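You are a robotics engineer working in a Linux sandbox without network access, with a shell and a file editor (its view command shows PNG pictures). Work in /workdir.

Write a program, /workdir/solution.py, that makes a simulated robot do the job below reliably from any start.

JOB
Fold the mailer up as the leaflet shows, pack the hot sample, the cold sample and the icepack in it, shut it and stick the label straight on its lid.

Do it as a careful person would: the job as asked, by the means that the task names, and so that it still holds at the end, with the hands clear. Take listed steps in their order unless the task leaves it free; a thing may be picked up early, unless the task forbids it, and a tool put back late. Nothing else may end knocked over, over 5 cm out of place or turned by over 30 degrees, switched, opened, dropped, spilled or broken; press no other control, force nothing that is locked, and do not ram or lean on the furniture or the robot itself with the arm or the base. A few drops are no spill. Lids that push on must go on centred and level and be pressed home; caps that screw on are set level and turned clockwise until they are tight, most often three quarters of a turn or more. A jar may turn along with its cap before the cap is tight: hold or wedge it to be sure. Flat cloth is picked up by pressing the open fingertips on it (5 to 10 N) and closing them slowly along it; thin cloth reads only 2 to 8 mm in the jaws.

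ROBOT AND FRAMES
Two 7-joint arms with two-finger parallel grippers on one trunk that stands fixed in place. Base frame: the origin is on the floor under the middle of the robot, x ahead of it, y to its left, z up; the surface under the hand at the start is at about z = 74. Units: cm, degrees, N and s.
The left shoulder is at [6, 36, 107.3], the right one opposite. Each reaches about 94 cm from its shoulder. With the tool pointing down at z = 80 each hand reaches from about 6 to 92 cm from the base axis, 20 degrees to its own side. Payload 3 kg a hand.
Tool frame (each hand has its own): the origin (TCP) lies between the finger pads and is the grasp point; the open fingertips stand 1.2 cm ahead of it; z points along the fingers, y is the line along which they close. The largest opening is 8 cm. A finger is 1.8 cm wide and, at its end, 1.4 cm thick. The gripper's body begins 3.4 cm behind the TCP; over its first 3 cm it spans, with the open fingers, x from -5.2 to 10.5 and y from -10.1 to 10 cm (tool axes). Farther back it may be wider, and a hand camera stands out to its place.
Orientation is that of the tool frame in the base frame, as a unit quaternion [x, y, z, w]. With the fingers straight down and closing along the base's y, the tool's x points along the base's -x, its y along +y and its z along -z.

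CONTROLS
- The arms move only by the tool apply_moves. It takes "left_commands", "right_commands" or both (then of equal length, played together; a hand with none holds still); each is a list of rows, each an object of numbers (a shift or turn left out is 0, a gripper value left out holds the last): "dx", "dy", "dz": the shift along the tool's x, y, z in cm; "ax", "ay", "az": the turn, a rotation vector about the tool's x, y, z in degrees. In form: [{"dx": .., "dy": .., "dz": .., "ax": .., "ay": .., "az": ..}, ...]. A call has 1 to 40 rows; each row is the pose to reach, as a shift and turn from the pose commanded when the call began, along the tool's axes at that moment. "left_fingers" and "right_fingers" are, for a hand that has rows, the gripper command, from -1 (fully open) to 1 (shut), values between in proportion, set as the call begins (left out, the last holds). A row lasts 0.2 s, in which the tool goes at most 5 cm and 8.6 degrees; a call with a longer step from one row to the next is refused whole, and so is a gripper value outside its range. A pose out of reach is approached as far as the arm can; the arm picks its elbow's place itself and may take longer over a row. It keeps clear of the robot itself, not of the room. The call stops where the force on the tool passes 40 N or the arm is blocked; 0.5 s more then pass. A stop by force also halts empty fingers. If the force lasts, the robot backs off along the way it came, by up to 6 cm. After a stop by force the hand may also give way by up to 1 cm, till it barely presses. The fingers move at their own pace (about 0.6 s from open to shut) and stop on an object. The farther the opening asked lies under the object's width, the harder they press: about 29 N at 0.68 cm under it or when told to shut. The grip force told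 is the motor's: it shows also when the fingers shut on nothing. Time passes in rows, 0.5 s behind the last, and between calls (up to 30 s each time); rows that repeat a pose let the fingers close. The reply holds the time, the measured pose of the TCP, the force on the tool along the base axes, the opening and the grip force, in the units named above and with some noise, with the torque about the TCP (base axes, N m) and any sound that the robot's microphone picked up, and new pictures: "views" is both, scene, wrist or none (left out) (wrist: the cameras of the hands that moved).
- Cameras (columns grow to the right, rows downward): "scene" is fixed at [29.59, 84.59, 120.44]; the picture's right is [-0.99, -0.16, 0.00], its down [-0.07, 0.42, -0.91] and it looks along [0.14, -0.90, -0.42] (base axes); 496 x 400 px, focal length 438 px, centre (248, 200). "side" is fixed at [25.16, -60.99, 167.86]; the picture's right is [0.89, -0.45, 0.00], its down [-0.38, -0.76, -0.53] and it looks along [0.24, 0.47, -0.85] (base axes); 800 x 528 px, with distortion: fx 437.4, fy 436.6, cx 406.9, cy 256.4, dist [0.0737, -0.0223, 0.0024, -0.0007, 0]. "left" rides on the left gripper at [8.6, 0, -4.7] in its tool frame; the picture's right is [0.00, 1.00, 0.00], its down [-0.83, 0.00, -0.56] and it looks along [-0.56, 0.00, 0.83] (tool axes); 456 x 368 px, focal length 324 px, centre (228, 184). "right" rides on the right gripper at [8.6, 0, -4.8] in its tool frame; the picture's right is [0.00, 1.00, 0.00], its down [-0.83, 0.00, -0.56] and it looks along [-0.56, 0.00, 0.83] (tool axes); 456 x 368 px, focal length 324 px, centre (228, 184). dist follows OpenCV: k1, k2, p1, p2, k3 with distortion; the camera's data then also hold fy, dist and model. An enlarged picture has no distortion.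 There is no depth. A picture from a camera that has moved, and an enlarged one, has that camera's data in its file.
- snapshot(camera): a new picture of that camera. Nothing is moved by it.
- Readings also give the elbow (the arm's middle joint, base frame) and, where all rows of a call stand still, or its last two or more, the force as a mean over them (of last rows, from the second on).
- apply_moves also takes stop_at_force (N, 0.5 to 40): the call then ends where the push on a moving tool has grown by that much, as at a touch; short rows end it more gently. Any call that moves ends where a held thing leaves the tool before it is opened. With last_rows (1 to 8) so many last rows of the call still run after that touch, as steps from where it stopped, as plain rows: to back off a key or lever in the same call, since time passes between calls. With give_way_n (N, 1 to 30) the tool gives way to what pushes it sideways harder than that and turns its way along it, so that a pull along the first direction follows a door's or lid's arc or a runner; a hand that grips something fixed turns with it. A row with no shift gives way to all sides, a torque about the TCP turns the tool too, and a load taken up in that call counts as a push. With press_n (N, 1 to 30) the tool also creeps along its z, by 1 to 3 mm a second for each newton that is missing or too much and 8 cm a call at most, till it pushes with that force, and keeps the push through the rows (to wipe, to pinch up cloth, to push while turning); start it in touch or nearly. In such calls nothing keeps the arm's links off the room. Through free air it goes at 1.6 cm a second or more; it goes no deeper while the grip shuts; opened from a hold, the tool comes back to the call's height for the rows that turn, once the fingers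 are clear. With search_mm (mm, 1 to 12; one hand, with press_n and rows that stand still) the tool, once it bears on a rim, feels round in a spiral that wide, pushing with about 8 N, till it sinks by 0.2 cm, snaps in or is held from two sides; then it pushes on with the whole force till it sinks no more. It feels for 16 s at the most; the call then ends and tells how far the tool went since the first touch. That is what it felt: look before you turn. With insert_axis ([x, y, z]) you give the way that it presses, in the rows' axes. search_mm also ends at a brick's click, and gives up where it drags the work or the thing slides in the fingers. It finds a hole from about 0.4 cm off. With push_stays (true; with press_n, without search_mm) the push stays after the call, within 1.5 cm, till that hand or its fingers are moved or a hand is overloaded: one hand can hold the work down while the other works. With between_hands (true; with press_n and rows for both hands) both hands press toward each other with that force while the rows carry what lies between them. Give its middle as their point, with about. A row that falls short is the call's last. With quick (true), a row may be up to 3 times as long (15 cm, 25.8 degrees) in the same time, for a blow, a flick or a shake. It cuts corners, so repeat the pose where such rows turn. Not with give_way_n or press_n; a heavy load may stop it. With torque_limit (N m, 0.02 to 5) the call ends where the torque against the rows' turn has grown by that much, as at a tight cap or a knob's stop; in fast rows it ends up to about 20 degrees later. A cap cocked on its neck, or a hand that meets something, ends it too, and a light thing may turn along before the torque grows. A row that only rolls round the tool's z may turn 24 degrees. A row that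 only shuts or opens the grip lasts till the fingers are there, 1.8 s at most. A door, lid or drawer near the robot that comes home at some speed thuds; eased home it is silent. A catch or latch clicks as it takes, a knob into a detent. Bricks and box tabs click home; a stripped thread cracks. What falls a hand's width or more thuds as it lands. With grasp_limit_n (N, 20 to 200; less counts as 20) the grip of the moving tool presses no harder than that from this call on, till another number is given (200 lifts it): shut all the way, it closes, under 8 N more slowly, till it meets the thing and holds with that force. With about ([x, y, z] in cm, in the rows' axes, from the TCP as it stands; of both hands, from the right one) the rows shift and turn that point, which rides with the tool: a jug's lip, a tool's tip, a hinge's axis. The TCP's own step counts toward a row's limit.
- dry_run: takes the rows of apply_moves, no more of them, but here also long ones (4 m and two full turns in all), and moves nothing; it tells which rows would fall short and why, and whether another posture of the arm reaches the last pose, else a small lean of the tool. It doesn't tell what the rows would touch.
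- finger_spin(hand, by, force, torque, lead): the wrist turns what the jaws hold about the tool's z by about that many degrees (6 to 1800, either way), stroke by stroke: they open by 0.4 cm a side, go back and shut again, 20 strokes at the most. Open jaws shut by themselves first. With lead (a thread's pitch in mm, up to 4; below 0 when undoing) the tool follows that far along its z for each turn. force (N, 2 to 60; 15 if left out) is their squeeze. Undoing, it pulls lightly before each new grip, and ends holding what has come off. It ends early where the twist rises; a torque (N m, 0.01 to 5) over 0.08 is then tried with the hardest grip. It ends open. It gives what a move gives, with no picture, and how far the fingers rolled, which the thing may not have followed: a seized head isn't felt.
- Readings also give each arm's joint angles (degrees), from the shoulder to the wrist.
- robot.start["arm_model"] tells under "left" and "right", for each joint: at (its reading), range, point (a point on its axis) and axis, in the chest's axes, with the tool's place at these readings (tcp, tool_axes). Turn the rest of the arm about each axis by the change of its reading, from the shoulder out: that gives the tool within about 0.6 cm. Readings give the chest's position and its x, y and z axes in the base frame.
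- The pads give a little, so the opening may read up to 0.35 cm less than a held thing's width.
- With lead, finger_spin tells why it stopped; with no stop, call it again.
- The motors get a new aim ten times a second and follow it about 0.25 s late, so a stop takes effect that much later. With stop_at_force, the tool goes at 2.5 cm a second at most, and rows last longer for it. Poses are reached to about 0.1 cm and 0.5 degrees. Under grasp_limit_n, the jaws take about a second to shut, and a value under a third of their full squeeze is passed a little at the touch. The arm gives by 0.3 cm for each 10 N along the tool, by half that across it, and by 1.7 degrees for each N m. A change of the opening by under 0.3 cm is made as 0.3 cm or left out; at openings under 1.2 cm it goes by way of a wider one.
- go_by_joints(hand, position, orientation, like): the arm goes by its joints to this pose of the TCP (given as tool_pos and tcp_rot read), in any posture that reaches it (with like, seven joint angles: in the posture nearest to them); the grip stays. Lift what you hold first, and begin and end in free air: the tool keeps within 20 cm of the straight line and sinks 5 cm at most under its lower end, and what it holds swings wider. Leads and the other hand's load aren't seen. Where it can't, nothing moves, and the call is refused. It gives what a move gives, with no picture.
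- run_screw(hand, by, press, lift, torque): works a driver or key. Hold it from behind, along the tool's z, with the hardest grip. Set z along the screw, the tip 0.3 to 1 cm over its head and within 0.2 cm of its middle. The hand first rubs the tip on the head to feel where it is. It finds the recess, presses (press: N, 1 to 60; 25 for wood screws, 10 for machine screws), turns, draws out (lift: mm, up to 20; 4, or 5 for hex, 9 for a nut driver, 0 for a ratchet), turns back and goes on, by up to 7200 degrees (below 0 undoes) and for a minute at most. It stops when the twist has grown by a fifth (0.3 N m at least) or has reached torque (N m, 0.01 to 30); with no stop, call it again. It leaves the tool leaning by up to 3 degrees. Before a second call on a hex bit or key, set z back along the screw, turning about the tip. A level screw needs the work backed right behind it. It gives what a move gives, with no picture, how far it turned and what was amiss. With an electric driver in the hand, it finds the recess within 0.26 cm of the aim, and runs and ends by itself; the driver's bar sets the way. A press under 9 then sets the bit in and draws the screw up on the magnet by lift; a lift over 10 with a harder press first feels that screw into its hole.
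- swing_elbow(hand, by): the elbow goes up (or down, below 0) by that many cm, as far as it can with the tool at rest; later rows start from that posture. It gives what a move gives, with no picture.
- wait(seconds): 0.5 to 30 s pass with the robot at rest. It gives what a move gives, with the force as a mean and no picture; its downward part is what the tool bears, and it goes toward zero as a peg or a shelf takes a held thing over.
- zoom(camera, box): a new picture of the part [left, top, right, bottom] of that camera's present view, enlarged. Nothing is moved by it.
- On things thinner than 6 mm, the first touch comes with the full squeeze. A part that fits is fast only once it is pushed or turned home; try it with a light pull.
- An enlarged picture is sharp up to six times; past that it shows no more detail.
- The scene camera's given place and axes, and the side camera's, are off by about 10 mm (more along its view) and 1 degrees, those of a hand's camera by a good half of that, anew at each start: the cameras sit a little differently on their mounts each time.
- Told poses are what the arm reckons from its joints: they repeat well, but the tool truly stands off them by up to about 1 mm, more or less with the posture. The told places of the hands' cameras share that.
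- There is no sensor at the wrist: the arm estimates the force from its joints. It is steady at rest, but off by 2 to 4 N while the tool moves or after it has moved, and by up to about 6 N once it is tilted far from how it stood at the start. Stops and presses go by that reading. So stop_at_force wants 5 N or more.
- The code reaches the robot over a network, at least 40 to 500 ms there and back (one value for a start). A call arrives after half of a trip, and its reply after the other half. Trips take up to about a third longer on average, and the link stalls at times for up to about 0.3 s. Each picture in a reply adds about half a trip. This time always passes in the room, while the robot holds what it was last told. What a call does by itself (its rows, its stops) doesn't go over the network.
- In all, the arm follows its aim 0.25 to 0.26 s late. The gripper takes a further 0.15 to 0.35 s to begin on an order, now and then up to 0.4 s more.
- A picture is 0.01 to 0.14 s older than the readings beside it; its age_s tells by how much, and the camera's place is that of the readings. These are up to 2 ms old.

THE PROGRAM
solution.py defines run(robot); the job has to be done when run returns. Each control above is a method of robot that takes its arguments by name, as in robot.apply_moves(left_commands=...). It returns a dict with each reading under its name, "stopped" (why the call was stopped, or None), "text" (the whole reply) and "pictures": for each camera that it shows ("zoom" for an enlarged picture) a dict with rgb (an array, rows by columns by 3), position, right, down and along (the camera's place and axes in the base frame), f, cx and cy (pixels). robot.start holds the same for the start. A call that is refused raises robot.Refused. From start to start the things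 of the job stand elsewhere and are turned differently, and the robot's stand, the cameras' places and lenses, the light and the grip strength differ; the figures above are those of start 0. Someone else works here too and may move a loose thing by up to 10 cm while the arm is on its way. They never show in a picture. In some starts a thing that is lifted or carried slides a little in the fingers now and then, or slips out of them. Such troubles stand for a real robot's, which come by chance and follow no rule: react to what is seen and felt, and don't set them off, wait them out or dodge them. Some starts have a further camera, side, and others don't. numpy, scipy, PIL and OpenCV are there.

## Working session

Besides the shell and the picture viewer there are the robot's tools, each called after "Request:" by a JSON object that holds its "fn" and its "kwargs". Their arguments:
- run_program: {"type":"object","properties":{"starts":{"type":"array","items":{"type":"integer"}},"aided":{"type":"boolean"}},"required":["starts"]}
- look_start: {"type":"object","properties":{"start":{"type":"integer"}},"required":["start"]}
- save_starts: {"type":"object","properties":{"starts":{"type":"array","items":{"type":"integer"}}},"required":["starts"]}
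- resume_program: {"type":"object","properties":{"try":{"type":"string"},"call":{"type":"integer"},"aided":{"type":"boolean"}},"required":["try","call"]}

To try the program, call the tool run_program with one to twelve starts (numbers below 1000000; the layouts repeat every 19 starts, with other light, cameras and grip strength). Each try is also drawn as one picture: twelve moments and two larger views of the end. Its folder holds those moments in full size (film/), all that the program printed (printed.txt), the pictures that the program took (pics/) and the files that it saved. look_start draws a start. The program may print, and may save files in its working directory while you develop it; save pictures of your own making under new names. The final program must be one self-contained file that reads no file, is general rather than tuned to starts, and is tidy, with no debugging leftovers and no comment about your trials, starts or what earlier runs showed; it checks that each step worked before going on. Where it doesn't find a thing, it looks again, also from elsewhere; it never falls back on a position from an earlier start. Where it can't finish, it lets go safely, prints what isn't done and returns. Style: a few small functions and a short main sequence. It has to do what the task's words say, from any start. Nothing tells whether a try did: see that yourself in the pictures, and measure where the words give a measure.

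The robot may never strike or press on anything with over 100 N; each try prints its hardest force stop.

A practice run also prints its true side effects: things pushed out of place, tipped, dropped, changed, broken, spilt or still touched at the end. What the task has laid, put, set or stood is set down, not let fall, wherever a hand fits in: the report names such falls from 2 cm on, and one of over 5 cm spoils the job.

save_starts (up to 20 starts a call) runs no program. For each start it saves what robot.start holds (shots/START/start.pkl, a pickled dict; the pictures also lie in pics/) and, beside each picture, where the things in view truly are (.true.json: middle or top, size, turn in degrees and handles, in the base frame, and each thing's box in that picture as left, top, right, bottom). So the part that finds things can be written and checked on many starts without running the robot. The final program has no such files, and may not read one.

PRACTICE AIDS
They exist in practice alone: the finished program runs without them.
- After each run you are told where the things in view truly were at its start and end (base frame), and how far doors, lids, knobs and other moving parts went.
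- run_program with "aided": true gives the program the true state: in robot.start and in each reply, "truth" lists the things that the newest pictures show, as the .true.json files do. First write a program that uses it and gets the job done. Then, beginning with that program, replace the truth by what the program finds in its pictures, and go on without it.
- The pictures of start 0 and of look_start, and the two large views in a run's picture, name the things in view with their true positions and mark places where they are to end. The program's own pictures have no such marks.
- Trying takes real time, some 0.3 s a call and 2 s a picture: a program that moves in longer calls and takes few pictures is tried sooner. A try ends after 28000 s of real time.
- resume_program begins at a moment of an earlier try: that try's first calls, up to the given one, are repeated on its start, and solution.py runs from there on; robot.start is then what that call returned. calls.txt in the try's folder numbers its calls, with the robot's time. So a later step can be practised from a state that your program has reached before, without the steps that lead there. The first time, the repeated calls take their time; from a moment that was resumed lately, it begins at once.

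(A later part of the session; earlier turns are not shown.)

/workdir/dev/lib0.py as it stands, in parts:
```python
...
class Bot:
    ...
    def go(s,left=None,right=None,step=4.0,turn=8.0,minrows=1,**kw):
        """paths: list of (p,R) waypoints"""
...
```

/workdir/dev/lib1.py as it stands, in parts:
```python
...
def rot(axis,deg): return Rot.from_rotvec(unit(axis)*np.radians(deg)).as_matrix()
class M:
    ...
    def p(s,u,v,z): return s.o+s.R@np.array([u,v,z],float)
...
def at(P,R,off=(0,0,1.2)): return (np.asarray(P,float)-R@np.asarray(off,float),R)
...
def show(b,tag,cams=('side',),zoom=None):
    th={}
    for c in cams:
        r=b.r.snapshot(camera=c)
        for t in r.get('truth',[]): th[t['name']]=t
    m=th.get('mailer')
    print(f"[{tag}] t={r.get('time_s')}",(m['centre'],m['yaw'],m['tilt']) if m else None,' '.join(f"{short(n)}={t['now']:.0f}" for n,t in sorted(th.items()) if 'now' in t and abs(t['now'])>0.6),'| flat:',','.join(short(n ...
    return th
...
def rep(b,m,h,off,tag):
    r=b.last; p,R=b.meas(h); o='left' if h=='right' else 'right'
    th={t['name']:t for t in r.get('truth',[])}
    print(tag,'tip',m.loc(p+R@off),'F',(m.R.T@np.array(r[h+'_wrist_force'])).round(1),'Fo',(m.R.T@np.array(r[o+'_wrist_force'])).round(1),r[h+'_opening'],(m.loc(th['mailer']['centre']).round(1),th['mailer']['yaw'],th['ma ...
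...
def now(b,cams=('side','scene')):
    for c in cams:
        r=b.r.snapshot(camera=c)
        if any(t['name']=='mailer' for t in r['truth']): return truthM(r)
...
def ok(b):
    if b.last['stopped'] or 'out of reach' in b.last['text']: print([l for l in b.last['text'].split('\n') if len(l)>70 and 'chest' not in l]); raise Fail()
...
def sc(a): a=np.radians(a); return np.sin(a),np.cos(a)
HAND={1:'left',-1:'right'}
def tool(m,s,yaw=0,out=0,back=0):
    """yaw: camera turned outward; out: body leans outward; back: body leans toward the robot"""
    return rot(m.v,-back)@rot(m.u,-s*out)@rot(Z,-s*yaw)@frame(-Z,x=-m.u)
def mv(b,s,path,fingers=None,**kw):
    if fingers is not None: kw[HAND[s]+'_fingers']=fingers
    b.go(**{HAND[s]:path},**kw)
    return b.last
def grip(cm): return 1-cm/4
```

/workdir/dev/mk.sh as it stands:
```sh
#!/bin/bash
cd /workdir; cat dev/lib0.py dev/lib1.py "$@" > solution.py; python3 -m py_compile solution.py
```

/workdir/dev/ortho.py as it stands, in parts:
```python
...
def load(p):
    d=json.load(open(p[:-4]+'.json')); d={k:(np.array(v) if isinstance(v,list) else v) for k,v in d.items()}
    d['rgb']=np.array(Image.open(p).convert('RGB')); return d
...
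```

Request:
{"fn": "resume_program", "kwargs": {"try": "035_start16", "call": 14, "aided": true}}

```text
start 16: the program ran to its end; ended at 49 s after 11 calls; force stops 0; side effects: sample box front is still touched; picture: runs/036_start16/film.png
truly, at the start (base frame, cm): mailer middle [38.5, -7.3, 74.1], turned -88.0 degrees; hot sample middle [56.5, 29.9, 75.2], turned 12.0 degrees; mailer inside top [38.9, -7.3, 74.3], turned -88.0 degrees; cold sample middle [54.6, 37.1, 75.2], turned 15.0 degrees; icepack middle [52.7, 44.4, 75.2], turned 18.0 degrees; label middle [46.2, -41.2, 81.5], turned -115.0 degrees; sample box leaflet middle [80.9, -15.8, 87.3], turned -105.0 degrees; sample tray middle [54.6, 37.1, 74.4], turned 15.0 degrees; mailer tuck flap middle [65.0, -6.6, 74.1], turned to -0.0 degrees (shut 90.0, open 0.0); mailer right lid wing middle [56.8, -18.4, 74.1], turned to 0.0 degrees (shut 90.0, open 0.0); mailer lid middle [56.4, -6.8, 74.1], turned to -0.0 degrees (shut 90.0, open 0.0); mailer right back ear middle [47.8, -19.7, 74.1], turned to 0.0 degrees (shut 90.0, open 0.0); mailer left inner wall middle [38.0, 13.1, 74.1], turned to 0.0 degrees (shut 90.0, open 0.0); mailer back wall middle [47.6, -7.1, 74.1], turned to -0.0 degrees (shut 90.0, open 0.0); mailer left wall top middle [38.1, 9.7, 74.1], turned to 0.0 degrees (shut 90.0, open 0.0); mailer left back ear middle [47.1, 5.5, 74.1], turned to 0.0 degrees (shut 90.0, open 0.0)
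truly, at the end (base frame, cm): mailer middle [32.4, -7.3, 74.2], turned -87.0 degrees; hot sample middle [56.5, 29.9, 75.2], turned 12.0 degrees; mailer inside top [32.8, -7.3, 74.4], turned -87.0 degrees; cold sample middle [54.6, 37.1, 75.2], turned 15.0 degrees; icepack middle [52.7, 44.4, 75.2], turned 18.0 degrees; label middle [46.2, -41.2, 81.5], turned -115.0 degrees; mailer left front ear middle [25.9, 5.0, 77.4], turned to 0.0 degrees (shut 90.0, open 0.0); mailer front wall middle [26.5, -7.6, 77.5], turned to 88.0 degrees (shut 90.0, open 0.0); mailer left outer wall middle [31.8, 6.2, 74.3], turned to 0.8 degrees (shut 90.0, open 0.0); mailer left wall top middle [31.6, 9.6, 74.3], turned to 0.0 degrees (shut 90.0, open 0.0); mailer left back ear middle [39.1, 5.6, 76.8], turned to 0.1 degrees (shut 90.0, open 0.0); mailer back wall middle [39.8, -7.0, 76.9], turned to 63.0 degrees (shut 90.0, open 0.0); mailer left inner wall middle [31.5, 13.1, 74.4], turned to 0.0 degrees (shut 90.0, open 0.0); label feeder middle [49.2, -42.6, 77.7], turned -115.0 degrees; mailer right front ear middle [27.0, -20.2, 77.4], turned to 0.0 degrees (shut 90.0, open 0.0); mailer left lid wing middle [43.4, 4.7, 84.9], turned to 0.2 degrees (shut 90.0, open 0.0)
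truly, parts that move: mailer tuck flap turns from 90 (shut) to 0 (open) degrees: -0 at the start, -0.1 to 1.3 on the way, 0 at the end; mailer right lid wing turns from 90 (shut) to 0 (open) degrees: 0 at the start, 0 to 0.1 on the way, 0.1 at the end; mailer lid turns from 90 (shut) to 0 (open) degrees: -0 at the start, -0 to 7.8 on the way, 1.5 at the end; mailer right back ear turns from 90 (shut) to 0 (open) degrees: 0 at the start, 0 to 0 on the way, 0 at the end; mailer left inner wall turns from 90 (shut) to 0 (open) degrees: 0 at the start, 0 to 0 on the way, 0 at the end; mailer back wall turns from 90 (shut) to 0 (open) degrees: -0 at the start, -0 to 138.4 on the way, 63 at the end; mailer left wall top turns from 90 (shut) to 0 (open) degrees: 0 at the start, 0 to 0 on the way, 0 at the end; mailer left back ear turns from 90 (shut) to 0 (open) degrees: 0 at the start, -0.4 to 0.2 on the way, 0.1 at the end
holder off tip [11.96  7.01 14.58] F [-1.4  0.8  2.2] Fo [-2.2  0.3 -0.8] 0.28 (array([8.5, 0.4, 5.9]), -88.0, 108) B=106.6 F=10.6 Low=-0.4 lid=1.1 
B 125 tip [15.06  7.1  13.03] F [ 3.4 -1.2 11.7] Fo [-1.5  0.6 -0.1] 0.28 (array([10. ,  0.5,  5.3]), -87.0, 121) B=120.3 F=8.3 Low=-0.4 lid=0.4 
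B 135 tip [15.94  7.18 11.13] F [0.9 0.3 4.1] Fo [-1.5 -0.3 -0.5] 0.28 (array([9.4, 0.5, 4.5]), -87.0, 134) B=133.2 F=3.3 Low=-0.4 lid=0.5 
B 140 tip [16.49  7.18 10.42] F [ 4.1  0.6 10.2] Fo [-1.4 -0.6 -0.4] 0.28 (array([9.6, 0.5, 4.2]), -87.0, 137) B=136.7 F=4.0 Low=-1.8 lid=0.5 
B 144 tip [17.06  7.21  9.87] F [ 6.7  2.9 18.5] Fo [-0.8  0.3 -0.4] 0.28 (array([9.7, 0.5, 4.1]), -87.0, 140) B=138.3 F=6.3 Lbe=-0.4 Low=-3.5 lid=1.4 
[] t=None ([41.9, -6.8, 78.1], -87.0, 140) B=138 F=6 Low=-4 lid=2 | flat: Lbe,Lfe,Lwing,Lwt,tuck
back tip [ 5.98  7.02 15.79] F [0.5 0.6 1.2] Fo [-1.9  0.1 -1. ] 0.28 (array([5.9, 0.4, 6.5]), -87.0, 86) B=84.1 F=14.1 Low=-0.9 
down tip [-5.74  6.86  3.84] F [ 0.5 -0.5  2.5] Fo [-2.6  0.3  0.2] 0.28 (array([0.3, 0.3, 0.2]), -87.0, 1) B=63.0 F=88.0 Low=0.8 
[end] t=None ([32.4, -7.3, 74.2], -87.0, 1) B=63 F=88 Low=1 | flat: Lbe,Lfe,Liw,Lwing,Lwt,Rfe
```

```bash
cd /workdir; cat runs/036_start16/calls.txt | tail -12; cat > dev/e36.py <<'EOF'
def main(b):
    m=M((32.1,-7.6),2.0); h='left'; V=7; D=3.65
    def T(l): return tool(m,1,90,0,l)
    P=lambda t:(rep(b,m,h,(0,0,0),t),ok(b))
    def swing(be,tf,tilt,du=0,dz=0):
        s0,c0=sc(tilt); s1,c1=sc(be+tilt); s2,c2=sc(be+tilt+tf)
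        return (m.p(12.2-6.3*c0-11.8*c1-D*c2+du,V,0.14+6.3*s0+11.8*s1+D*s2+dz),T(90-be-tilt-tf))
    def sw(be): return swing(be,np.interp(be,[0,30,60,100,140],[36,30,20,8,0]),np.interp(be,[0,15,100,130],[0,3,3,0]),np.interp(be,[120,150],[0,-2.5]))
    b.cmd[h]=sw(144)
    def look():
        b.go(left=[sw(t) for t in np.arange(139,89,-6)]+[swing(90,15,0,0,4)]*3,views='wrist'); P('up 90'); show(b,'')
        b.go(left=[swing(60,15,0,0,4)]*3,views='wrist'); P('up 60'); show(b,'')
    def press(n):
        b.go(left=[sw(t) for t in np.arange(90,141,5)]+[sw(t) for t in np.arange(141,n+1,1)]+[sw(n)]*3,views='wrist'); P(f'press {n}')
    look()
    press(144); b.r.wait(seconds=30); show(b,'waited'); look()
    press(147); b.r.wait(seconds=30); show(b,'waited'); look()
    b.r.wait(seconds=30); show(b,'waited')
EOF
dev/mk.sh dev/e36.py
```

```text
14 33.1 s apply_moves
15 35.3 s apply_moves
16 36.6 s apply_moves
17 38.1 s apply_moves
18 39.5 s apply_moves
19 40.8 s apply_moves
20 41.1 s snapshot
21 44.4 s apply_moves
22 48.5 s apply_moves
23 48.8 s snapshot
24 49.0 s snapshot
25 49.3 s snapshot
```

Request:
{"fn": "resume_program", "kwargs": {"try": "036_start16", "call": 19, "aided": true}}

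```text
start 16: the program ran to its end; ended at 161 s after 20 calls; force stops 0; side effects: sample box front is still touched; picture: runs/037_start16/film.png
truly, at the start (base frame, cm): mailer middle [38.5, -7.3, 74.1], turned -88.0 degrees; hot sample middle [56.5, 29.9, 75.2], turned 12.0 degrees; mailer inside top [38.9, -7.3, 74.3], turned -88.0 degrees; cold sample middle [54.6, 37.1, 75.2], turned 15.0 degrees; icepack middle [52.7, 44.4, 75.2], turned 18.0 degrees; label middle [46.2, -41.2, 81.5], turned -115.0 degrees; sample box leaflet middle [80.9, -15.8, 87.3], turned -105.0 degrees; sample tray middle [54.6, 37.1, 74.4], turned 15.0 degrees; mailer tuck flap middle [65.0, -6.6, 74.1], turned to -0.0 degrees (shut 90.0, open 0.0); mailer right lid wing middle [56.8, -18.4, 74.1], turned to 0.0 degrees (shut 90.0, open 0.0); mailer lid middle [56.4, -6.8, 74.1], turned to -0.0 degrees (shut 90.0, open 0.0); mailer right back ear middle [47.8, -19.7, 74.1], turned to 0.0 degrees (shut 90.0, open 0.0); mailer left inner wall middle [38.0, 13.1, 74.1], turned to 0.0 degrees (shut 90.0, open 0.0); mailer back wall middle [47.6, -7.1, 74.1], turned to -0.0 degrees (shut 90.0, open 0.0); mailer left wall top middle [38.1, 9.7, 74.1], turned to 0.0 degrees (shut 90.0, open 0.0); mailer left back ear middle [47.1, 5.5, 74.1], turned to 0.0 degrees (shut 90.0, open 0.0)
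truly, at the end (base frame, cm): mailer middle [34.6, -7.1, 82.9], turned -87.0 degrees; hot sample middle [56.5, 29.9, 75.2], turned 12.0 degrees; mailer inside top [34.9, -7.0, 82.6], turned -87.0 degrees; cold sample middle [54.6, 37.1, 75.2], turned 15.0 degrees; icepack middle [52.7, 44.4, 75.2], turned 18.0 degrees; label middle [46.2, -41.2, 81.5], turned -115.0 degrees; mailer left front ear middle [30.9, 5.3, 91.3], turned to 0.0 degrees (shut 90.0, open 0.0); mailer front wall middle [31.5, -7.3, 91.4], turned to 8.6 degrees (shut 90.0, open 0.0); mailer left outer wall middle [33.9, 6.4, 83.0], turned to -0.8 degrees (shut 90.0, open 0.0); mailer left wall top middle [33.7, 9.9, 83.0], turned to 0.0 degrees (shut 90.0, open 0.0); label feeder middle [49.2, -42.6, 77.7], turned -115.0 degrees; mailer left inner wall middle [33.4, 13.3, 83.0], turned to 0.0 degrees (shut 90.0, open 0.0); mailer left back ear middle [39.3, 5.8, 77.6], turned to -0.0 degrees (shut 90.0, open 0.0); mailer back wall middle [40.1, -6.7, 77.6], turned to 68.1 degrees (shut 90.0, open 0.0); mailer right front ear middle [32.2, -19.9, 91.2], turned to 0.0 degrees (shut 90.0, open 0.0); mailer right lid wing middle [49.6, -17.8, 77.7], turned to 0.4 degrees (shut 90.0, open 0.0)
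truly, parts that move: mailer tuck flap turns from 90 (shut) to 0 (open) degrees: -0 at the start, -0 to 0.1 on the way, 0.1 at the end; mailer right lid wing turns from 90 (shut) to 0 (open) degrees: 0 at the start, 0 to 0.4 on the way, 0.4 at the end; mailer lid turns from 90 (shut) to 0 (open) degrees: -0 at the start, -0 to 4.1 on the way, 4.1 at the end; mailer right back ear turns from 90 (shut) to 0 (open) degrees: 0 at the start, 0 to 0 on the way, 0 at the end; mailer left inner wall turns from 90 (shut) to 0 (open) degrees: 0 at the start, 0 to 0 on the way, 0 at the end; mailer back wall turns from 90 (shut) to 0 (open) degrees: -0 at the start, -0 to 139.1 on the way, 68.1 at the end; mailer left wall top turns from 90 (shut) to 0 (open) degrees: 0 at the start, 0 to 0 on the way, 0 at the end; mailer left back ear turns from 90 (shut) to 0 (open) degrees: 0 at the start, -0.9 to 0.2 on the way, -0 at the end
up 90 tip [ 6.92  7.05 19.32] F [-1.1 -0.2 -0.9] Fo [-2.4 -0.7 -1.2] 0.28 (array([ 6.1,  0.4, 10.1]), -87.0, 91) B=80.5 F=14.0 Low=-0.9 
[] t=None ([38.2, -7.0, 84.1], -87.0, 91) B=80 F=14 Low=-1 | flat: Lbe,Lfe,Liw,Lwing,Lwt,Rfe
up 60 tip [-0.83  6.9  17.78] F [0.7 1.1 2.2] Fo [-1.  -0.7 -1.6] 0.28 (array([2.6, 0.3, 9. ]), -87.0, 66) B=62.7 F=9.0 Low=-0.9 
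[] t=None ([34.7, -7.2, 83.0], -87.0, 66) B=63 F=9 Low=-1 | flat: Lbe,Lfe,Liw,Lwt,Rfe,Rwing
press 144 tip [16.96  7.18  9.86] F [ 5.6  1.7 17.5] Fo [-1.2 -0.4 -0.4] 0.28 (array([9.6, 0.5, 4.1]), -87.0, 140) B=138.4 F=5.8 Lbe=-0.4 Low=-3.4 lid=1.8 
[waited] t=None ([41.6, -6.8, 78.2], -87.0, 141) B=138 F=6 Low=-3 lid=2 | flat: Lbe,Lfe,Lwing,Lwt,tuck
up 90 tip [ 7.02  7.04 19.33] F [-0.4  1.1 -0.5] Fo [-1.6  1.2 -0.2] 0.28 (array([ 6.1,  0.5, 10. ]), -87.0, 92) B=81.7 F=12.9 Low=-1.0 
[] t=None ([38.2, -6.9, 84.0], -87.0, 92) B=82 F=13 Low=-1 | flat: Lbe,Lfe,Liw,Lwing,Lwt,Rfe
up 60 tip [-0.85  6.98 17.74] F [0.6 0.1 0.2] Fo [-0.2  1.4  0. ] 0.28 (array([2.5, 0.5, 8.9]), -87.0, 67) B=67.7 F=8.7 Low=-1.0 
[] t=None ([34.6, -7.0, 82.9], -87.0, 67) B=68 F=9 Low=-1 | flat: Lbe,Lfe,Liw,Lwt,Rfe,Rwing
press 147 tip [17.4   7.2   9.45] F [ 8.5  1.3 20.1] Fo [-0.8  1.  -0.8] 0.3 (array([9.7, 0.6, 4.2]), -88.0, 143) B=139.1 F=7.8 Lbe=-0.8 Low=-4.0 lid=3.5 
[waited] t=None ([41.7, -6.8, 78.2], -87.0, 143) B=139 F=8 Lbe=-1 Low=-4 lid=4 | flat: Lfe,Lwing,Lwt,tuck
up 90 tip [ 6.99  7.05 19.37] F [ 1.1  0.5 -0.3] Fo [-2.5  1.8 -0.3] 0.28 (array([ 6. ,  0.6, 10. ]), -88.0, 92) B=82.1 F=12.7 Low=-0.9 
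[] t=None ([38.1, -6.8, 84.0], -88.0, 92) B=82 F=13 Low=-1 | flat: Lbe,Lfe,Liw,Lwing,Lwt,Rfe
up 60 tip [-0.83  6.92 17.81] F [0.8 1.8 0.7] Fo [-1.4  1.   0.1] 0.28 (array([2.5, 0.4, 8.9]), -87.0, 67) B=68.1 F=8.6 Low=-0.9 Rwing=0.4 
[] t=None ([34.6, -7.1, 82.9], -87.0, 67) B=68 F=9 Low=-1 | flat: Lbe,Lfe,Liw,Lwt,Rfe,Rwing
[waited] t=None ([34.6, -7.1, 82.9], -87.0, 67) B=68 F=9 Low=-1 | flat: Lbe,Lfe,Liw,Lwt,Rfe,Rwing
```

```bash
cd /workdir; cat > dev/steps.py <<'EOF'
def P(b,m,s,t,off=(0,0,1.2)): rep(b,m,HAND[s],off,t); ok(b)
def back_ear(b,m,s,B=68):
    sb,cb=sc(B)
    def pose(th,r=4.1,gap=0.0,up=0):
        sn,cs=sc(th); fw=np.array([-sb,0,cb]); ax=np.array([cb,0,sb])
        q=np.array([5.9,s*9.98,0.14])+r*(sn*fw+cs*np.array([0,s,0]))+2.8*ax
        R=tool(m,s,max(90-th,0))@rot([0,1,0],-np.interp(th,[25,80],[30,0]))
        return at(m.p(q[0]+gap,q[1],2.6+up),R,(0,1.4*s,1.2))
    p,R=pose(0,gap=1.3); away=-R[:,2]
    mv(b,s,[(p+away*6+m.v*s*3+4*Z,R),(p+away*5,R)],grip(3)); ok(b)
    mv(b,s,[(p,R)],step=1.5,views='wrist'); P(b,m,s,'at ear')
    for rng in ((0,45),(45,90),(90,120),(120,135)):
        mv(b,s,[pose(t) for t in np.arange(rng[0]+7.5,rng[1]+1,7.5)],views='wrist'); P(b,m,s,f'ear {rng[1]}')
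    mv(b,s,[pose(t) for t in (120,105,90,80)]+[pose(80,up=6)],views='wrist'); P(b,m,s,'off')
def front_ear(b,m,s):
    R=tool(m,s)
    def pose(th,gap=0,up=0):
        sn,cs=sc(th); rho=0.875*abs(cs)+1.7*abs(sn)+0.14+gap
        return at(m.p(-5.9+3.7*sn-rho*cs,s*(9.98+3.7*cs+rho*sn),2.6+up),R)
    mv(b,s,[pose(0,1.2,6),pose(0,1.2)],1); ok(b)
    for rng in ((0,90),(90,120),(120,140)):
        mv(b,s,[pose(t) for t in np.arange(rng[0]+10,rng[1]+1,10)],views='wrist'); P(b,m,s,f'ear {rng[1]}')
    mv(b,s,[pose(t) for t in (120,100,80,60)]+[pose(60,up=7)],views='wrist'); P(b,m,s,'off')
EOF
cat > dev/e37.py <<'EOF'
def main(b):
    p,R=b.cmd['left']
    mv(b,1,[(p+np.array([6,0,0.4]),R),(p+np.array([6,0,-0.25]),R)],step=1); ok(b)
    m=now(b); P(b,m,1,'hold')
    back_ear(b,m,-1); front_ear(b,m,-1)
    mv(b,-1,[at(m.p(-2,-22,16),tool(m,-1,45))])
    show(b,'end',('side','scene','right'))
EOF
dev/mk.sh dev/steps.py dev/e37.py
```

```text
(no output)
```

Request:
{"fn": "resume_program", "kwargs": {"try": "036_start16", "call": 22, "aided": true}}

```text
start 16: the program ran to its end; ended at 54 s after 4 calls; force stops 1, the hardest at 40 N; side effects: post label feed is still touched; sample box front is still touched; picture: runs/038_start16/film.png
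truly, at the start (base frame, cm): mailer middle [38.5, -7.3, 74.1], turned -88.0 degrees; hot sample middle [56.5, 29.9, 75.2], turned 12.0 degrees; mailer inside top [38.9, -7.3, 74.3], turned -88.0 degrees; cold sample middle [54.6, 37.1, 75.2], turned 15.0 degrees; icepack middle [52.7, 44.4, 75.2], turned 18.0 degrees; label middle [46.2, -41.2, 81.5], turned -115.0 degrees; sample box leaflet middle [80.9, -15.8, 87.3], turned -105.0 degrees; sample tray middle [54.6, 37.1, 74.4], turned 15.0 degrees; mailer tuck flap middle [65.0, -6.6, 74.1], turned to -0.0 degrees (shut 90.0, open 0.0); mailer right lid wing middle [56.8, -18.4, 74.1], turned to 0.0 degrees (shut 90.0, open 0.0); mailer lid middle [56.4, -6.8, 74.1], turned to -0.0 degrees (shut 90.0, open 0.0); mailer right back ear middle [47.8, -19.7, 74.1], turned to 0.0 degrees (shut 90.0, open 0.0); mailer left inner wall middle [38.0, 13.1, 74.1], turned to 0.0 degrees (shut 90.0, open 0.0); mailer back wall middle [47.6, -7.1, 74.1], turned to -0.0 degrees (shut 90.0, open 0.0); mailer left wall top middle [38.1, 9.7, 74.1], turned to 0.0 degrees (shut 90.0, open 0.0); mailer left back ear middle [47.1, 5.5, 74.1], turned to 0.0 degrees (shut 90.0, open 0.0)
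truly, at the end (base frame, cm): mailer middle [38.3, -7.3, 74.2], turned -87.0 degrees; hot sample middle [56.5, 29.9, 75.2], turned 12.0 degrees; mailer inside top [38.7, -7.3, 74.3], turned -87.0 degrees; cold sample middle [54.6, 37.1, 75.2], turned 15.0 degrees; icepack middle [52.7, 44.4, 75.2], turned 18.0 degrees; label middle [46.2, -41.2, 81.5], turned -115.0 degrees; mailer left front ear middle [31.8, 5.1, 77.2], turned to 0.0 degrees (shut 90.0, open 0.0); mailer right back ear middle [46.1, -19.6, 76.9], turned to -0.0 degrees (shut 90.0, open 0.0); mailer front wall middle [32.4, -7.6, 77.3], turned to 89.1 degrees (shut 90.0, open 0.0); mailer right lid wing middle [50.1, -18.3, 85.0], turned to 0.1 degrees (shut 90.0, open 0.0); mailer left outer wall middle [37.7, 6.2, 74.2], turned to 0.5 degrees (shut 90.0, open 0.0); mailer right wall top middle [39.1, -24.3, 74.2], turned to 0.0 degrees (shut 90.0, open 0.0); mailer right outer wall middle [38.9, -20.8, 74.2], turned to 0.0 degrees (shut 90.0, open 0.0); mailer right inner wall middle [39.2, -27.7, 74.2], turned to 0.0 degrees (shut 90.0, open 0.0); mailer left wall top middle [37.6, 9.7, 74.2], turned to 0.0 degrees (shut 90.0, open 0.0); mailer right front ear middle [33.0, -20.2, 77.2], turned to 0.0 degrees (shut 90.0, open 0.0)
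truly, parts that move: mailer tuck flap turns from 90 (shut) to 0 (open) degrees: -0 at the start, -0 to -0 on the way, 0 at the end; mailer right lid wing turns from 90 (shut) to 0 (open) degrees: 0 at the start, 0 to 0.1 on the way, 0.1 at the end; mailer lid turns from 90 (shut) to 0 (open) degrees: -0 at the start, -0 to 1.5 on the way, 1.5 at the end; mailer right back ear turns from 90 (shut) to 0 (open) degrees: 0 at the start, 0 to 0 on the way, -0 at the end; mailer left inner wall turns from 90 (shut) to 0 (open) degrees: 0 at the start, 0 to 0 on the way, 0 at the end; mailer back wall turns from 90 (shut) to 0 (open) degrees: -0 at the start, -0 to 138.4 on the way, 63.3 at the end; mailer left wall top turns from 90 (shut) to 0 (open) degrees: 0 at the start, 0 to 0 on the way, 0 at the end; mailer left back ear turns from 90 (shut) to 0 (open) degrees: 0 at the start, -0.4 to 0.1 on the way, 0.1 at the end
hold tip [-5.96  6.63  2.44] F [-0.5  3.1  8.1] Fo [-2.5  0.4  0.1] 0.28 (array([0. , 0. , 0.1]), -87.0, 0) B=63.3 F=89.0 Low=0.6 
STOPPED stopped in row 2 (right hand): the force on the tool passed its limit at 40 N (the readings are from after the stop); the commanded pose is now the measured one
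at ear tip [  6.91 -16.34   6.74] F [-0.8  2.4 -0.2] Fo [-0.4 -0.2  0.7] 3.0 (array([-0. , -0.1,  0.2]), -87.0, 0) F=89.1 Low=0.5 
['stopped in row 2 (right hand): the force on the tool passed its limit at 40 N (the readings are from after the stop); the commanded pose is now the measured one']
ABORT
```

```bash
cd /workdir; cat dump.py; ls shots; python3 dump.py 2>&1 | head -40 | cut -c1-220
```

```text
import pickle,json,glob
for i in range(19):
    s=pickle.load(open(f'shots/{i}/start.pkl','rb'))
    th={}
    for f in glob.glob(f'shots/{i}/pics/*.true.json'):
        for t in json.load(open(f))['things']: th[t['name']]=t
    print('---',i,list(s['pictures']),s['left_tool_pos'],s['right_tool_pos'],s['chest position'], s['pictures']['scene']['position'])
    for n,t in th.items():
        if 'size' in t: print('   ',n,t.get('centre',t.get('top')),t['size'],t['yaw'],t.get('tilt'))
0
1
10
11
12
13
14
15
16
17
18
2
3
4
5
6
7
8
9
--- 0 ['scene', 'right', 'left', 'side'] [46.87, 24.38, 102.03] [52.85, -10.93, 98.13] [0.0, 0.0, 107.3] [ 29.59  84.59 120.44]
    mailer [39.8, -4.2, 74.1] [20.6, 11.8, 0.3] -117.0 0
    hot sample [46.4, 27.9, 75.2] [8.2, 4.0, 1.7] 55.0 0
    mailer inside [40.1, -4.4, 74.3] [16.2, 9.1] -117.0 None
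    cold sample [40.1, 31.9, 75.2] [8.2, 4.0, 1.7] 58.0 0
    icepack [33.7, 35.8, 75.2] [8.2, 4.4, 1.7] 61.0 0
    label [46.7, -46.4, 81.5] [6.0, 10.0, 0.0] -66.0 0
    sample tray [40.1, 31.9, 74.4] [15.0, 24.0, 0.9] 58.0 0
--- 1 ['scene', 'right', 'left', 'side'] [58.94, 30.04, 106.28] [65.68, -20.95, 99.27] [-0.02, 0.03, 107.29] [  6.94  69.76 113.05]
    mailer [55.2, 0.8, 74.1] [20.6, 11.8, 0.3] -144.0 0
    hot sample [47.3, 24.8, 75.2] [8.2, 4.0, 1.7] -53.0 0
    mailer inside [55.5, 0.5, 74.3] [16.2, 9.1] -144.0 None
    cold sample [53.1, 29.5, 75.2] [8.2, 4.0, 1.7] -50.0 0
    icepack [58.8, 34.3, 75.2] [8.2, 4.4, 1.7] -47.0 0
    label [56.6, -38.3, 81.5] [6.0, 10.0, 0.0] -110.0 0
    label feeder [59.8, -39.4, 77.7] [12.0, 11.8, 7.5] -110.0 0
    sample tray [53.1, 29.5, 74.4] [15.0, 24.0, 0.9] -50.0 0
--- 2 ['scene', 'right', 'left', 'side'] [45.97, 23.43, 100.28] [53.42, -16.43, 105.36] [-0.0, 0.0, 107.31] [ 36.04  84.56 124.87]
    mailer [41.0, -11.1, 74.1] [20.6, 11.8, 0.3] -100.0 0
    hot sample [47.9, 28.8, 75.2] [8.2, 4.0, 1.7] 68.0 0
    mailer inside [41.4, -11.2, 74.3] [16.2, 9.1] -100.0 None
    cold sample [40.8, 31.2, 75.2] [8.2, 4.0, 1.7] 71.0 0
    icepack [33.7, 33.6, 75.2] [8.2, 4.4, 1.7] 74.0 0
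    label [47.0, -46.6, 81.5] [6.0, 10.0, 0.0] -74.0 0
    sample tray [40.8, 31.2, 74.4] [15.0, 24.0, 0.9] 71.0 0
--- 3 ['scene', 'right', 'left', 'side'] [40.25, 34.34, 100.59] [47.93, -7.61, 99.94] [0.01, 0.01, 107.31] [  0.   110.75 140.32]
    mailer [50.0, 1.9, 74.1] [20.6, 11.8, 0.3] -124.0 0
    hot sample [54.6, 34.8, 75.2] [8.2, 4.0, 1.7] 76.0 0
    mailer inside [50.3, 1.7, 74.3] [16.2, 9.1] -124.0 None
    cold sample [47.2, 36.1, 75.2] [8.2, 4.0, 1.7] 79.0 0
    icepack [39.9, 37.5, 75.2] [8.2, 4.4, 1.7] 82.0 0
    label [58.4, -32.2, 81.5] [6.0, 10.0, 0.0] -110.0 0
    sample tray [47.2, 36.1, 74.4] [15.0, 24.0, 0.9] 79.0 0
--- 4 ['scene', 'right', 'left', 'side'] [42.07, 38.57, 107.36] [48.01, -7.25, 101.46] [-0.02, -0.04, 107.32] [ 31.09  94.31 126.85]
    mailer [41.0, 8.3, 74.1] [20.6, 11.8, 0.3] -61.0 0
    hot sample [43.3, 41.9, 75.2] [8.2, 4.0, 1.7] -109.0 0
    mailer inside [41.4, 8.5, 74.3] [16.2, 9.1] -61.0 None
    cold sample [50.5, 39.8, 75.2] [8.2, 4.0, 1.7] -106.0 0
    icepack [57.7, 37.7, 75.2] [8.2, 4.4, 1.7] -103.0 0
    label [46.3, -32.1, 81.5] [6.0, 10.0, 0.0] -100.0 0
```

```bash
cd /workdir; cat > dev/layouts.py <<'EOF'
import pickle,json,glob,numpy as np,cv2
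img=np.full((4*330,5*330,3),255,np.uint8)
def rect(c,s,yaw):
    a=np.radians(yaw); R=np.array([[np.cos(a),-np.sin(a)],[np.sin(a),np.cos(a)]])
    return np.array([c[:2]+R@np.array([i*s[0]/2,j*s[1]/2]) for i,j in((1,1),(1,-1),(-1,-1),(-1,1))])
half=[(-12.2,0),(-12.2,13),(-10.3,15.35),(-6.15,15.35),(-5.95,10.3),(-5.95,16.6),(-5.3,23.3),(5.3,23.3),(5.95,16.6),(5.95,10.3),(6.15,15.35),(10.3,15.35),(12,10),(12.3,9.2),(17,14.5),(20.9,14.5),(22.75,9.2),(23.7,8.65),(29.3,8.65)]
out=np.array(half+[(u,-v) for u,v in half[::-1]])
for i in range(19):
    th={}
    for f in glob.glob(f'shots/{i}/pics/*.true.json'):
        for t in json.load(open(f))['things']: th[t['name']]=t
    ox,oy=(i%5)*330,(i//5)*330
    px=lambda P:np.array([[ox+165-2.5*p[1],oy+320-2.9*p[0]*2.5/2.9] for p in P],np.int32)
    cv2.rectangle(img,(ox,oy),(ox+329,oy+329),(200,200,200)); cv2.putText(img,str(i),(ox+5,oy+20),0,0.7,(0,0,0),2)
    for x in range(20,100,20): cv2.polylines(img,[px([(x,-60),(x,60)])],0,(225,225,225))
    for y in range(-60,61,20): cv2.polylines(img,[px([(10,y),(100,y)])],0,(225,225,225))
    m=th['mailer']; a=np.radians(m['yaw']+90); R=np.array([[np.cos(a),-np.sin(a)],[np.sin(a),np.cos(a)]])
    B=np.array(m['centre'][:2])+out@R.T
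    cv2.polylines(img,[px(B)],1,(200,80,0),2)
    line=f"{i}: box {m['centre'][:2]} psi {m['yaw']+90:.0f} minx {B[:,0].min():.1f}"
    t=th.get('sample tray')
    if t: Q=rect(np.array(t['centre']),t['size'],t['yaw']); cv2.polylines(img,[px(Q)],1,(0,150,0),2); line+=f" tray ymin {Q[:,1].min():.0f} at x {Q[Q[:,1].argmin(),0]:.0f} xmin {Q[:,0].min():.0f}"
    t=th.get('label')
    if t:
        a=np.radians(t['yaw']); c=np.array(t['centre'][:2])+3.35*np.array([-np.sin(a),np.cos(a)])
        Q=rect(c,(12,11.8),t['yaw']); cv2.polylines(img,[px(Q)],1,(0,0,0),2); cv2.polylines(img,[px(rect(np.array(t['centre']),t['size'],t['yaw']))],1,(0,0,255),1); line+=f" feeder ymax {Q[:,1].max():.0f} x {Q[:,0].min():.0f}..{Q[:,0].max():.0f}"
    t=th.get('sample box leaflet')
    if t:
        Q=rect(np.array(t['centre']),(t['size'][0],t['size'][1]) if 'size' in t else (36,10),t['yaw']); cv2.polylines(img,[px(Q)],1,(150,0,150),2); line+=f" leaflet {t['centre']} {t.get('size')} {t['yaw']}"
    print(line)
cv2.imwrite('/tmp/lay.png',img)
EOF
python3 dev/layouts.py
```

```text
0: box [39.8, -4.2] psi -27 minx 23.0 tray ymin 19 at x 46 xmin 26 feeder ymax -37 x 42..58
1: box [55.2, 0.8] psi -54 minx 33.2 tray ymin 16 at x 49 xmin 39 feeder ymax -32 x 52..67
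2: box [41.0, -11.1] psi -10 minx 26.7 tray ymin 20 at x 50 xmin 27 feeder ymax -38 x 43..58
3: box [50.0, 1.9] psi -34 minx 32.6 tray ymin 26 at x 58 xmin 34 feeder ymax -26 x 54..69
4: box [41.0, 8.3] psi 29 minx 24.0 tray ymin 29 at x 60 xmin 37 feeder ymax -26 x 43..56
5: box [48.7, -4.1] psi -17 minx 33.2 tray ymin 21 at x 49 xmin 41 feeder ymax -37 x 53..70
6: box [49.0, -3.7] psi 10 minx 34.7 tray ymin 29 at x 38 xmin 36 feeder ymax -33 x 60..73
7: box [51.4, -0.5] psi 67 minx 27.9 tray ymin 28 at x 51 xmin 35 feeder ymax -26 x 53..68
8: box [41.1, 2.6] psi -26 minx 24.4 tray ymin 28 at x 62 xmin 39 feeder ymax -29 x 50..63
9: box [40.4, 1.6] psi -19 minx 24.6 tray ymin 26 at x 52 xmin 43 feeder ymax -30 x 46..58 leaflet [80.8, -0.2, 87.3] [42.0, 19.3, 26.5] -89.0
10: box [45.0, 6.6] psi -36 minx 27.0 tray ymin 29 at x 48 xmin 33 feeder ymax -28 x 51..65
11: box [52.8, -8.0] psi -3 minx 39.9 tray ymin 30 at x 73 xmin 49 feeder ymax -30 x 56..71
12: box [52.4, -16.1] psi 7 minx 38.7 tray ymin 12 at x 64 xmin 42 feeder ymax -43 x 54..70
13: box [52.7, -5.1] psi 21 minx 36.7 tray ymin 16 at x 56 xmin 41 feeder ymax -35 x 59..73
14: box [40.0, -7.4] psi -14 minx 25.0 tray ymin 13 at x 53 xmin 35 feeder ymax -37 x 49..64
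15: box [43.7, 0.5] psi -21 minx 27.7 tray ymin 30 at x 54 xmin 37 feeder ymax -25 x 50..65 leaflet [87.0, 4.5, 87.3] [42.0, 19.3, 26.5] -86.0
16: box [38.5, -7.3] psi 2 minx 25.9 tray ymin 24 at x 50 xmin 44 feeder ymax -35 x 41..57 leaflet [80.9, -15.8, 87.3] [42.0, 19.3, 26.5] -105.0
17: box [47.1, -7.4] psi 14 minx 32.1 tray ymin 17 at x 56 xmin 40 feeder ymax -32 x 50..63
18: box [53.5, -0.5] psi 38 minx 35.0 feeder ymax -30 x 59..74
```

View /tmp/lay.png

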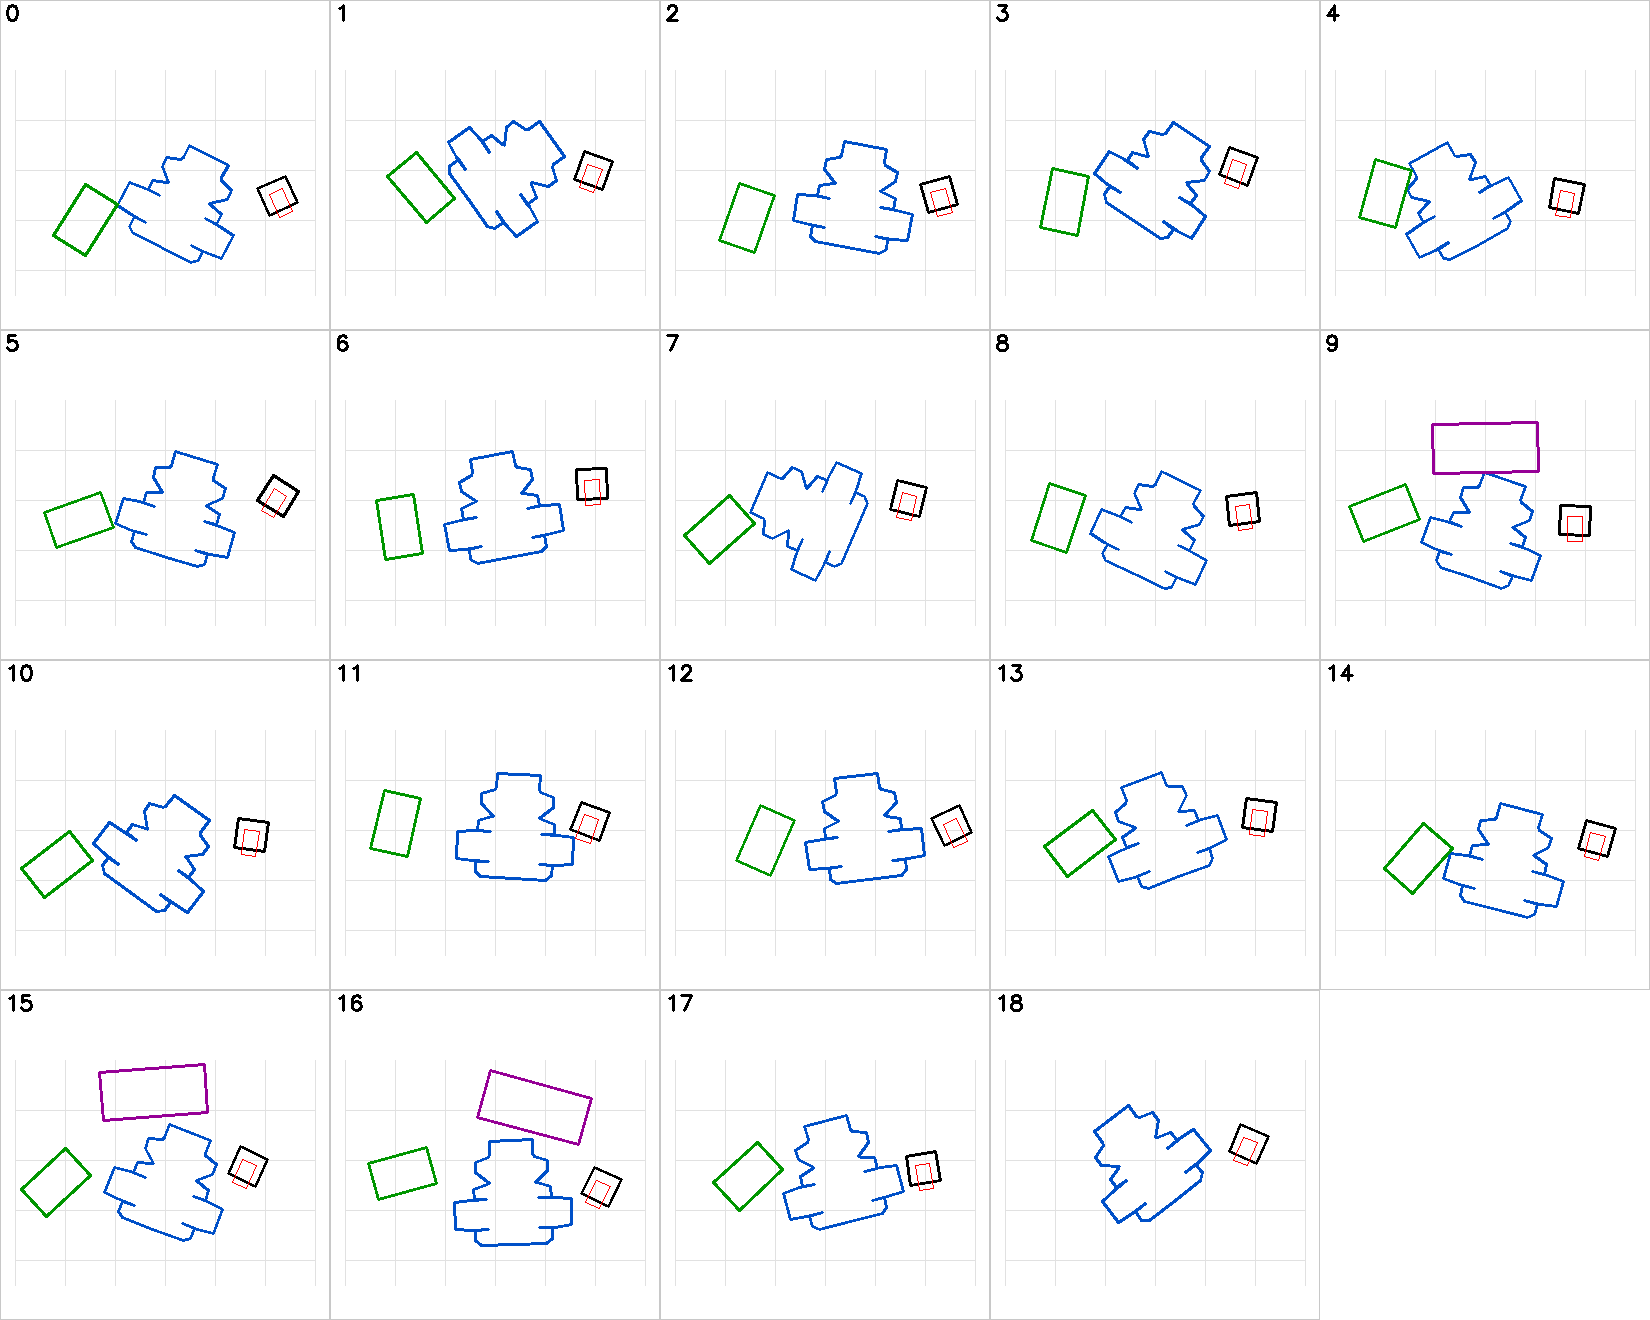

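```bash
cd /workdir; sed -i 's/np.array(\[6,0,0.4\])/np.array([-1.5,3,0.4])/; s/np.array(\[6,0,-0.25\])/np.array([-1.5,3,-0.25])/' dev/e37.py; dev/mk.sh dev/steps.py dev/e37.py
```

```text
(no output)
```

Request:
{"fn": "resume_program", "kwargs": {"try": "036_start16", "call": 22, "aided": true}}

```text
start 16: the program ran to its end; ended at 71 s after 10 calls; force stops 0; side effects: sample box front is still touched; picture: runs/039_start16/film.png
truly, at the start (base frame, cm): mailer middle [38.5, -7.3, 74.1], turned -88.0 degrees; hot sample middle [56.5, 29.9, 75.2], turned 12.0 degrees; mailer inside top [38.9, -7.3, 74.3], turned -88.0 degrees; cold sample middle [54.6, 37.1, 75.2], turned 15.0 degrees; icepack middle [52.7, 44.4, 75.2], turned 18.0 degrees; label middle [46.2, -41.2, 81.5], turned -115.0 degrees; sample box leaflet middle [80.9, -15.8, 87.3], turned -105.0 degrees; sample tray middle [54.6, 37.1, 74.4], turned 15.0 degrees; mailer tuck flap middle [65.0, -6.6, 74.1], turned to -0.0 degrees (shut 90.0, open 0.0); mailer right lid wing middle [56.8, -18.4, 74.1], turned to 0.0 degrees (shut 90.0, open 0.0); mailer lid middle [56.4, -6.8, 74.1], turned to -0.0 degrees (shut 90.0, open 0.0); mailer right back ear middle [47.8, -19.7, 74.1], turned to 0.0 degrees (shut 90.0, open 0.0); mailer left inner wall middle [38.0, 13.1, 74.1], turned to 0.0 degrees (shut 90.0, open 0.0); mailer back wall middle [47.6, -7.1, 74.1], turned to -0.0 degrees (shut 90.0, open 0.0); mailer left wall top middle [38.1, 9.7, 74.1], turned to 0.0 degrees (shut 90.0, open 0.0); mailer left back ear middle [47.1, 5.5, 74.1], turned to 0.0 degrees (shut 90.0, open 0.0)
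truly, at the end (base frame, cm): mailer middle [30.9, -4.3, 74.2], turned -87.0 degrees; hot sample middle [56.5, 29.9, 75.2], turned 12.0 degrees; mailer inside top [31.3, -4.2, 74.3], turned -87.0 degrees; cold sample middle [54.6, 37.1, 75.2], turned 15.0 degrees; icepack middle [52.7, 44.4, 75.2], turned 18.0 degrees; label middle [46.2, -41.2, 81.5], turned -115.0 degrees; mailer left front ear middle [24.4, 8.1, 77.2], turned to 0.0 degrees (shut 90.0, open 0.0); mailer front wall middle [24.9, -4.5, 77.3], turned to 89.2 degrees (shut 90.0, open 0.0); mailer right front ear middle [25.5, -17.1, 77.2], turned to 0.0 degrees (shut 90.0, open 0.0); mailer left outer wall middle [30.3, 9.2, 74.2], turned to 0.3 degrees (shut 90.0, open 0.0); mailer right outer wall middle [31.5, -17.8, 74.2], turned to 0.0 degrees (shut 90.0, open 0.0); mailer left wall top middle [30.1, 12.7, 74.2], turned to 0.0 degrees (shut 90.0, open 0.0); mailer right wall top middle [31.6, -21.2, 74.2], turned to 0.0 degrees (shut 90.0, open 0.0); mailer right back ear middle [36.3, -14.7, 78.0], turned to 74.9 degrees (shut 90.0, open 0.0); mailer right inner wall middle [31.8, -24.7, 74.2], turned to 0.0 degrees (shut 90.0, open 0.0); mailer left back ear middle [37.5, 8.7, 76.9], turned to 0.1 degrees (shut 90.0, open 0.0)
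truly, parts that move: mailer tuck flap turns from 90 (shut) to 0 (open) degrees: -0 at the start, -0 to -0 on the way, 0 at the end; mailer right lid wing turns from 90 (shut) to 0 (open) degrees: 0 at the start, 0 to 0.1 on the way, 0.1 at the end; mailer lid turns from 90 (shut) to 0 (open) degrees: -0 at the start, -0 to 1.5 on the way, -0 at the end; mailer right back ear turns from 90 (shut) to 0 (open) degrees: 0 at the start, 0 to 147.2 on the way, 74.9 at the end; mailer left inner wall turns from 90 (shut) to 0 (open) degrees: 0 at the start, 0 to 0 on the way, 0 at the end; mailer back wall turns from 90 (shut) to 0 (open) degrees: -0 at the start, -0 to 138.4 on the way, 63.3 at the end; mailer left wall top turns from 90 (shut) to 0 (open) degrees: 0 at the start, 0 to 0 on the way, 0 at the end; mailer left back ear turns from 90 (shut) to 0 (open) degrees: 0 at the start, -0.4 to 0.1 on the way, 0.1 at the end
hold tip [-6.08  6.61  2.46] F [-0.1  0.   3.4] Fo [-2.2  1.2 -0.4] 0.26 (array([0. , 0. , 0.2]), -88.0, 0) B=63.3 F=89.1 Low=0.7 
at ear tip [  6.86 -13.89   2.57] F [-2.1  0.3 -0.2] Fo [ 1.2 -0.6  4.4] 3.0 (array([0. , 0. , 0.2]), -87.0, 0) F=89.2 Low=0.4 Rbe=0.8 
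ear 45 tip [  3.42 -11.69   2.59] F [-1.8 -1.8 -0.6] Fo [-0.7  2.   3.9] 3.02 (array([0. , 0. , 0.2]), -87.0, 0) F=89.4 Low=0.4 Rbe=41.2 
ear 90 tip [ 3.28 -8.38  2.67] F [-0.1 -2.1  0.3] Fo [0.  4.  5.7] 3.02 (array([0. , 0.1, 0.1]), -87.0, 0) B=72.2 F=89.2 Low=0.4 Rbe=91.6 
ear 120 tip [ 3.79 -6.38  2.68] F [-1.8 -0.8  0.2] Fo [1.7 0.7 2.6] 3.0 (array([0.1, 0.1, 0.2]), -87.0, 0) B=68.2 F=89.1 Low=0.4 Rbe=132.0 
ear 135 tip [ 4.37 -5.54  2.66] F [-0.7 -1.1  0.3] Fo [0.8 2.7 5.2] 3.0 (array([0.1, 0.1, 0.1]), -87.0, 0) B=63.4 F=89.1 Low=0.4 Rbe=147.2 
off tip [ 3.07 -9.16  8.58] F [-0.7  0.  -0.2] Fo [ 1.5 -0.5  2.1] 3.0 (array([0. , 0. , 0.2]), -87.0, 0) B=63.3 F=89.2 Low=0.3 Rbe=75.3 
off right 6.12 [ 24.06 -17.64  83.84] [ 23.27 -18.25  77.8 ] [-12.4, -60.5, 89.9, 173.7, 86.6, 60.6, -7.6] ['right hand out of reach, approached as far as the arm can: row 3 (row 3: joint 4 at its end (1 is at the shoulder); short by 0.8 cm and 1.0 degrees)', 'chest axes: [[1.0, -0.0001, 0.0], [0.0001, 1.0, -0.0001], [0.0, 0.0001, 1.0]]']
['right hand out of reach, approached as far as the arm can: row 3 (row 3: joint 4 at its end (1 is at the shoulder); short by 0.8 cm and 1.0 degrees)']
ABORT
```

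```bash
cd /workdir; sed -i 's/np.array(\[-1.5,3,0.4\])/np.array([3.5,10,0.4])/; s/np.array(\[-1.5,3,-0.25\])/np.array([3.5,10,-0.45])/' dev/e37.py; sed -i 's/(90,120),(120,135)):/(90,120),(120,128)):/' dev/steps.py
python3 - <<'EOF'
s=open('/workdir/dev/e37.py').read()
s+='''    # swap
    def fpose(s,V,z): return (m.p(-5.9,s*V,z),tool(m,s,90))
    m=now(b)
    mv(b,-1,[fpose(-1,7,12)],grip(2.5)); ok(b)
    mv(b,-1,[fpose(-1,7,4.3)],step=2,views='wrist'); P(b,m,-1,'at F')
    mv(b,-1,[b.cmd['right']]*4,1,views='wrist'); P(b,m,-1,'pinch')
    mv(b,1,[b.cmd['left']]*3,grip(2.5)); mv(b,1,[fpose(1,7,12),(m.p(-2,22,16),tool(m,1,60))]); ok(b)
    p,R=b.cmd['right']
    mv(b,-1,[(p+0.6*Z,R),(p+np.array([0,-11,0.6]),R),(p+np.array([0,-11,-0.3]),R)],step=1.5); ok(b)
    m=now(b); P(b,m,-1,'hold')
    back_ear(b,m,1); front_ear(b,m,1)
    mv(b,1,[at(m.p(-2,22,16),tool(m,1))])
    show(b,'end',('side','scene','left'))
'''
open('/workdir/dev/e37.py','w').write(s)
EOF
dev/mk.sh dev/steps.py dev/e37.py
```

```text
(no output)
```

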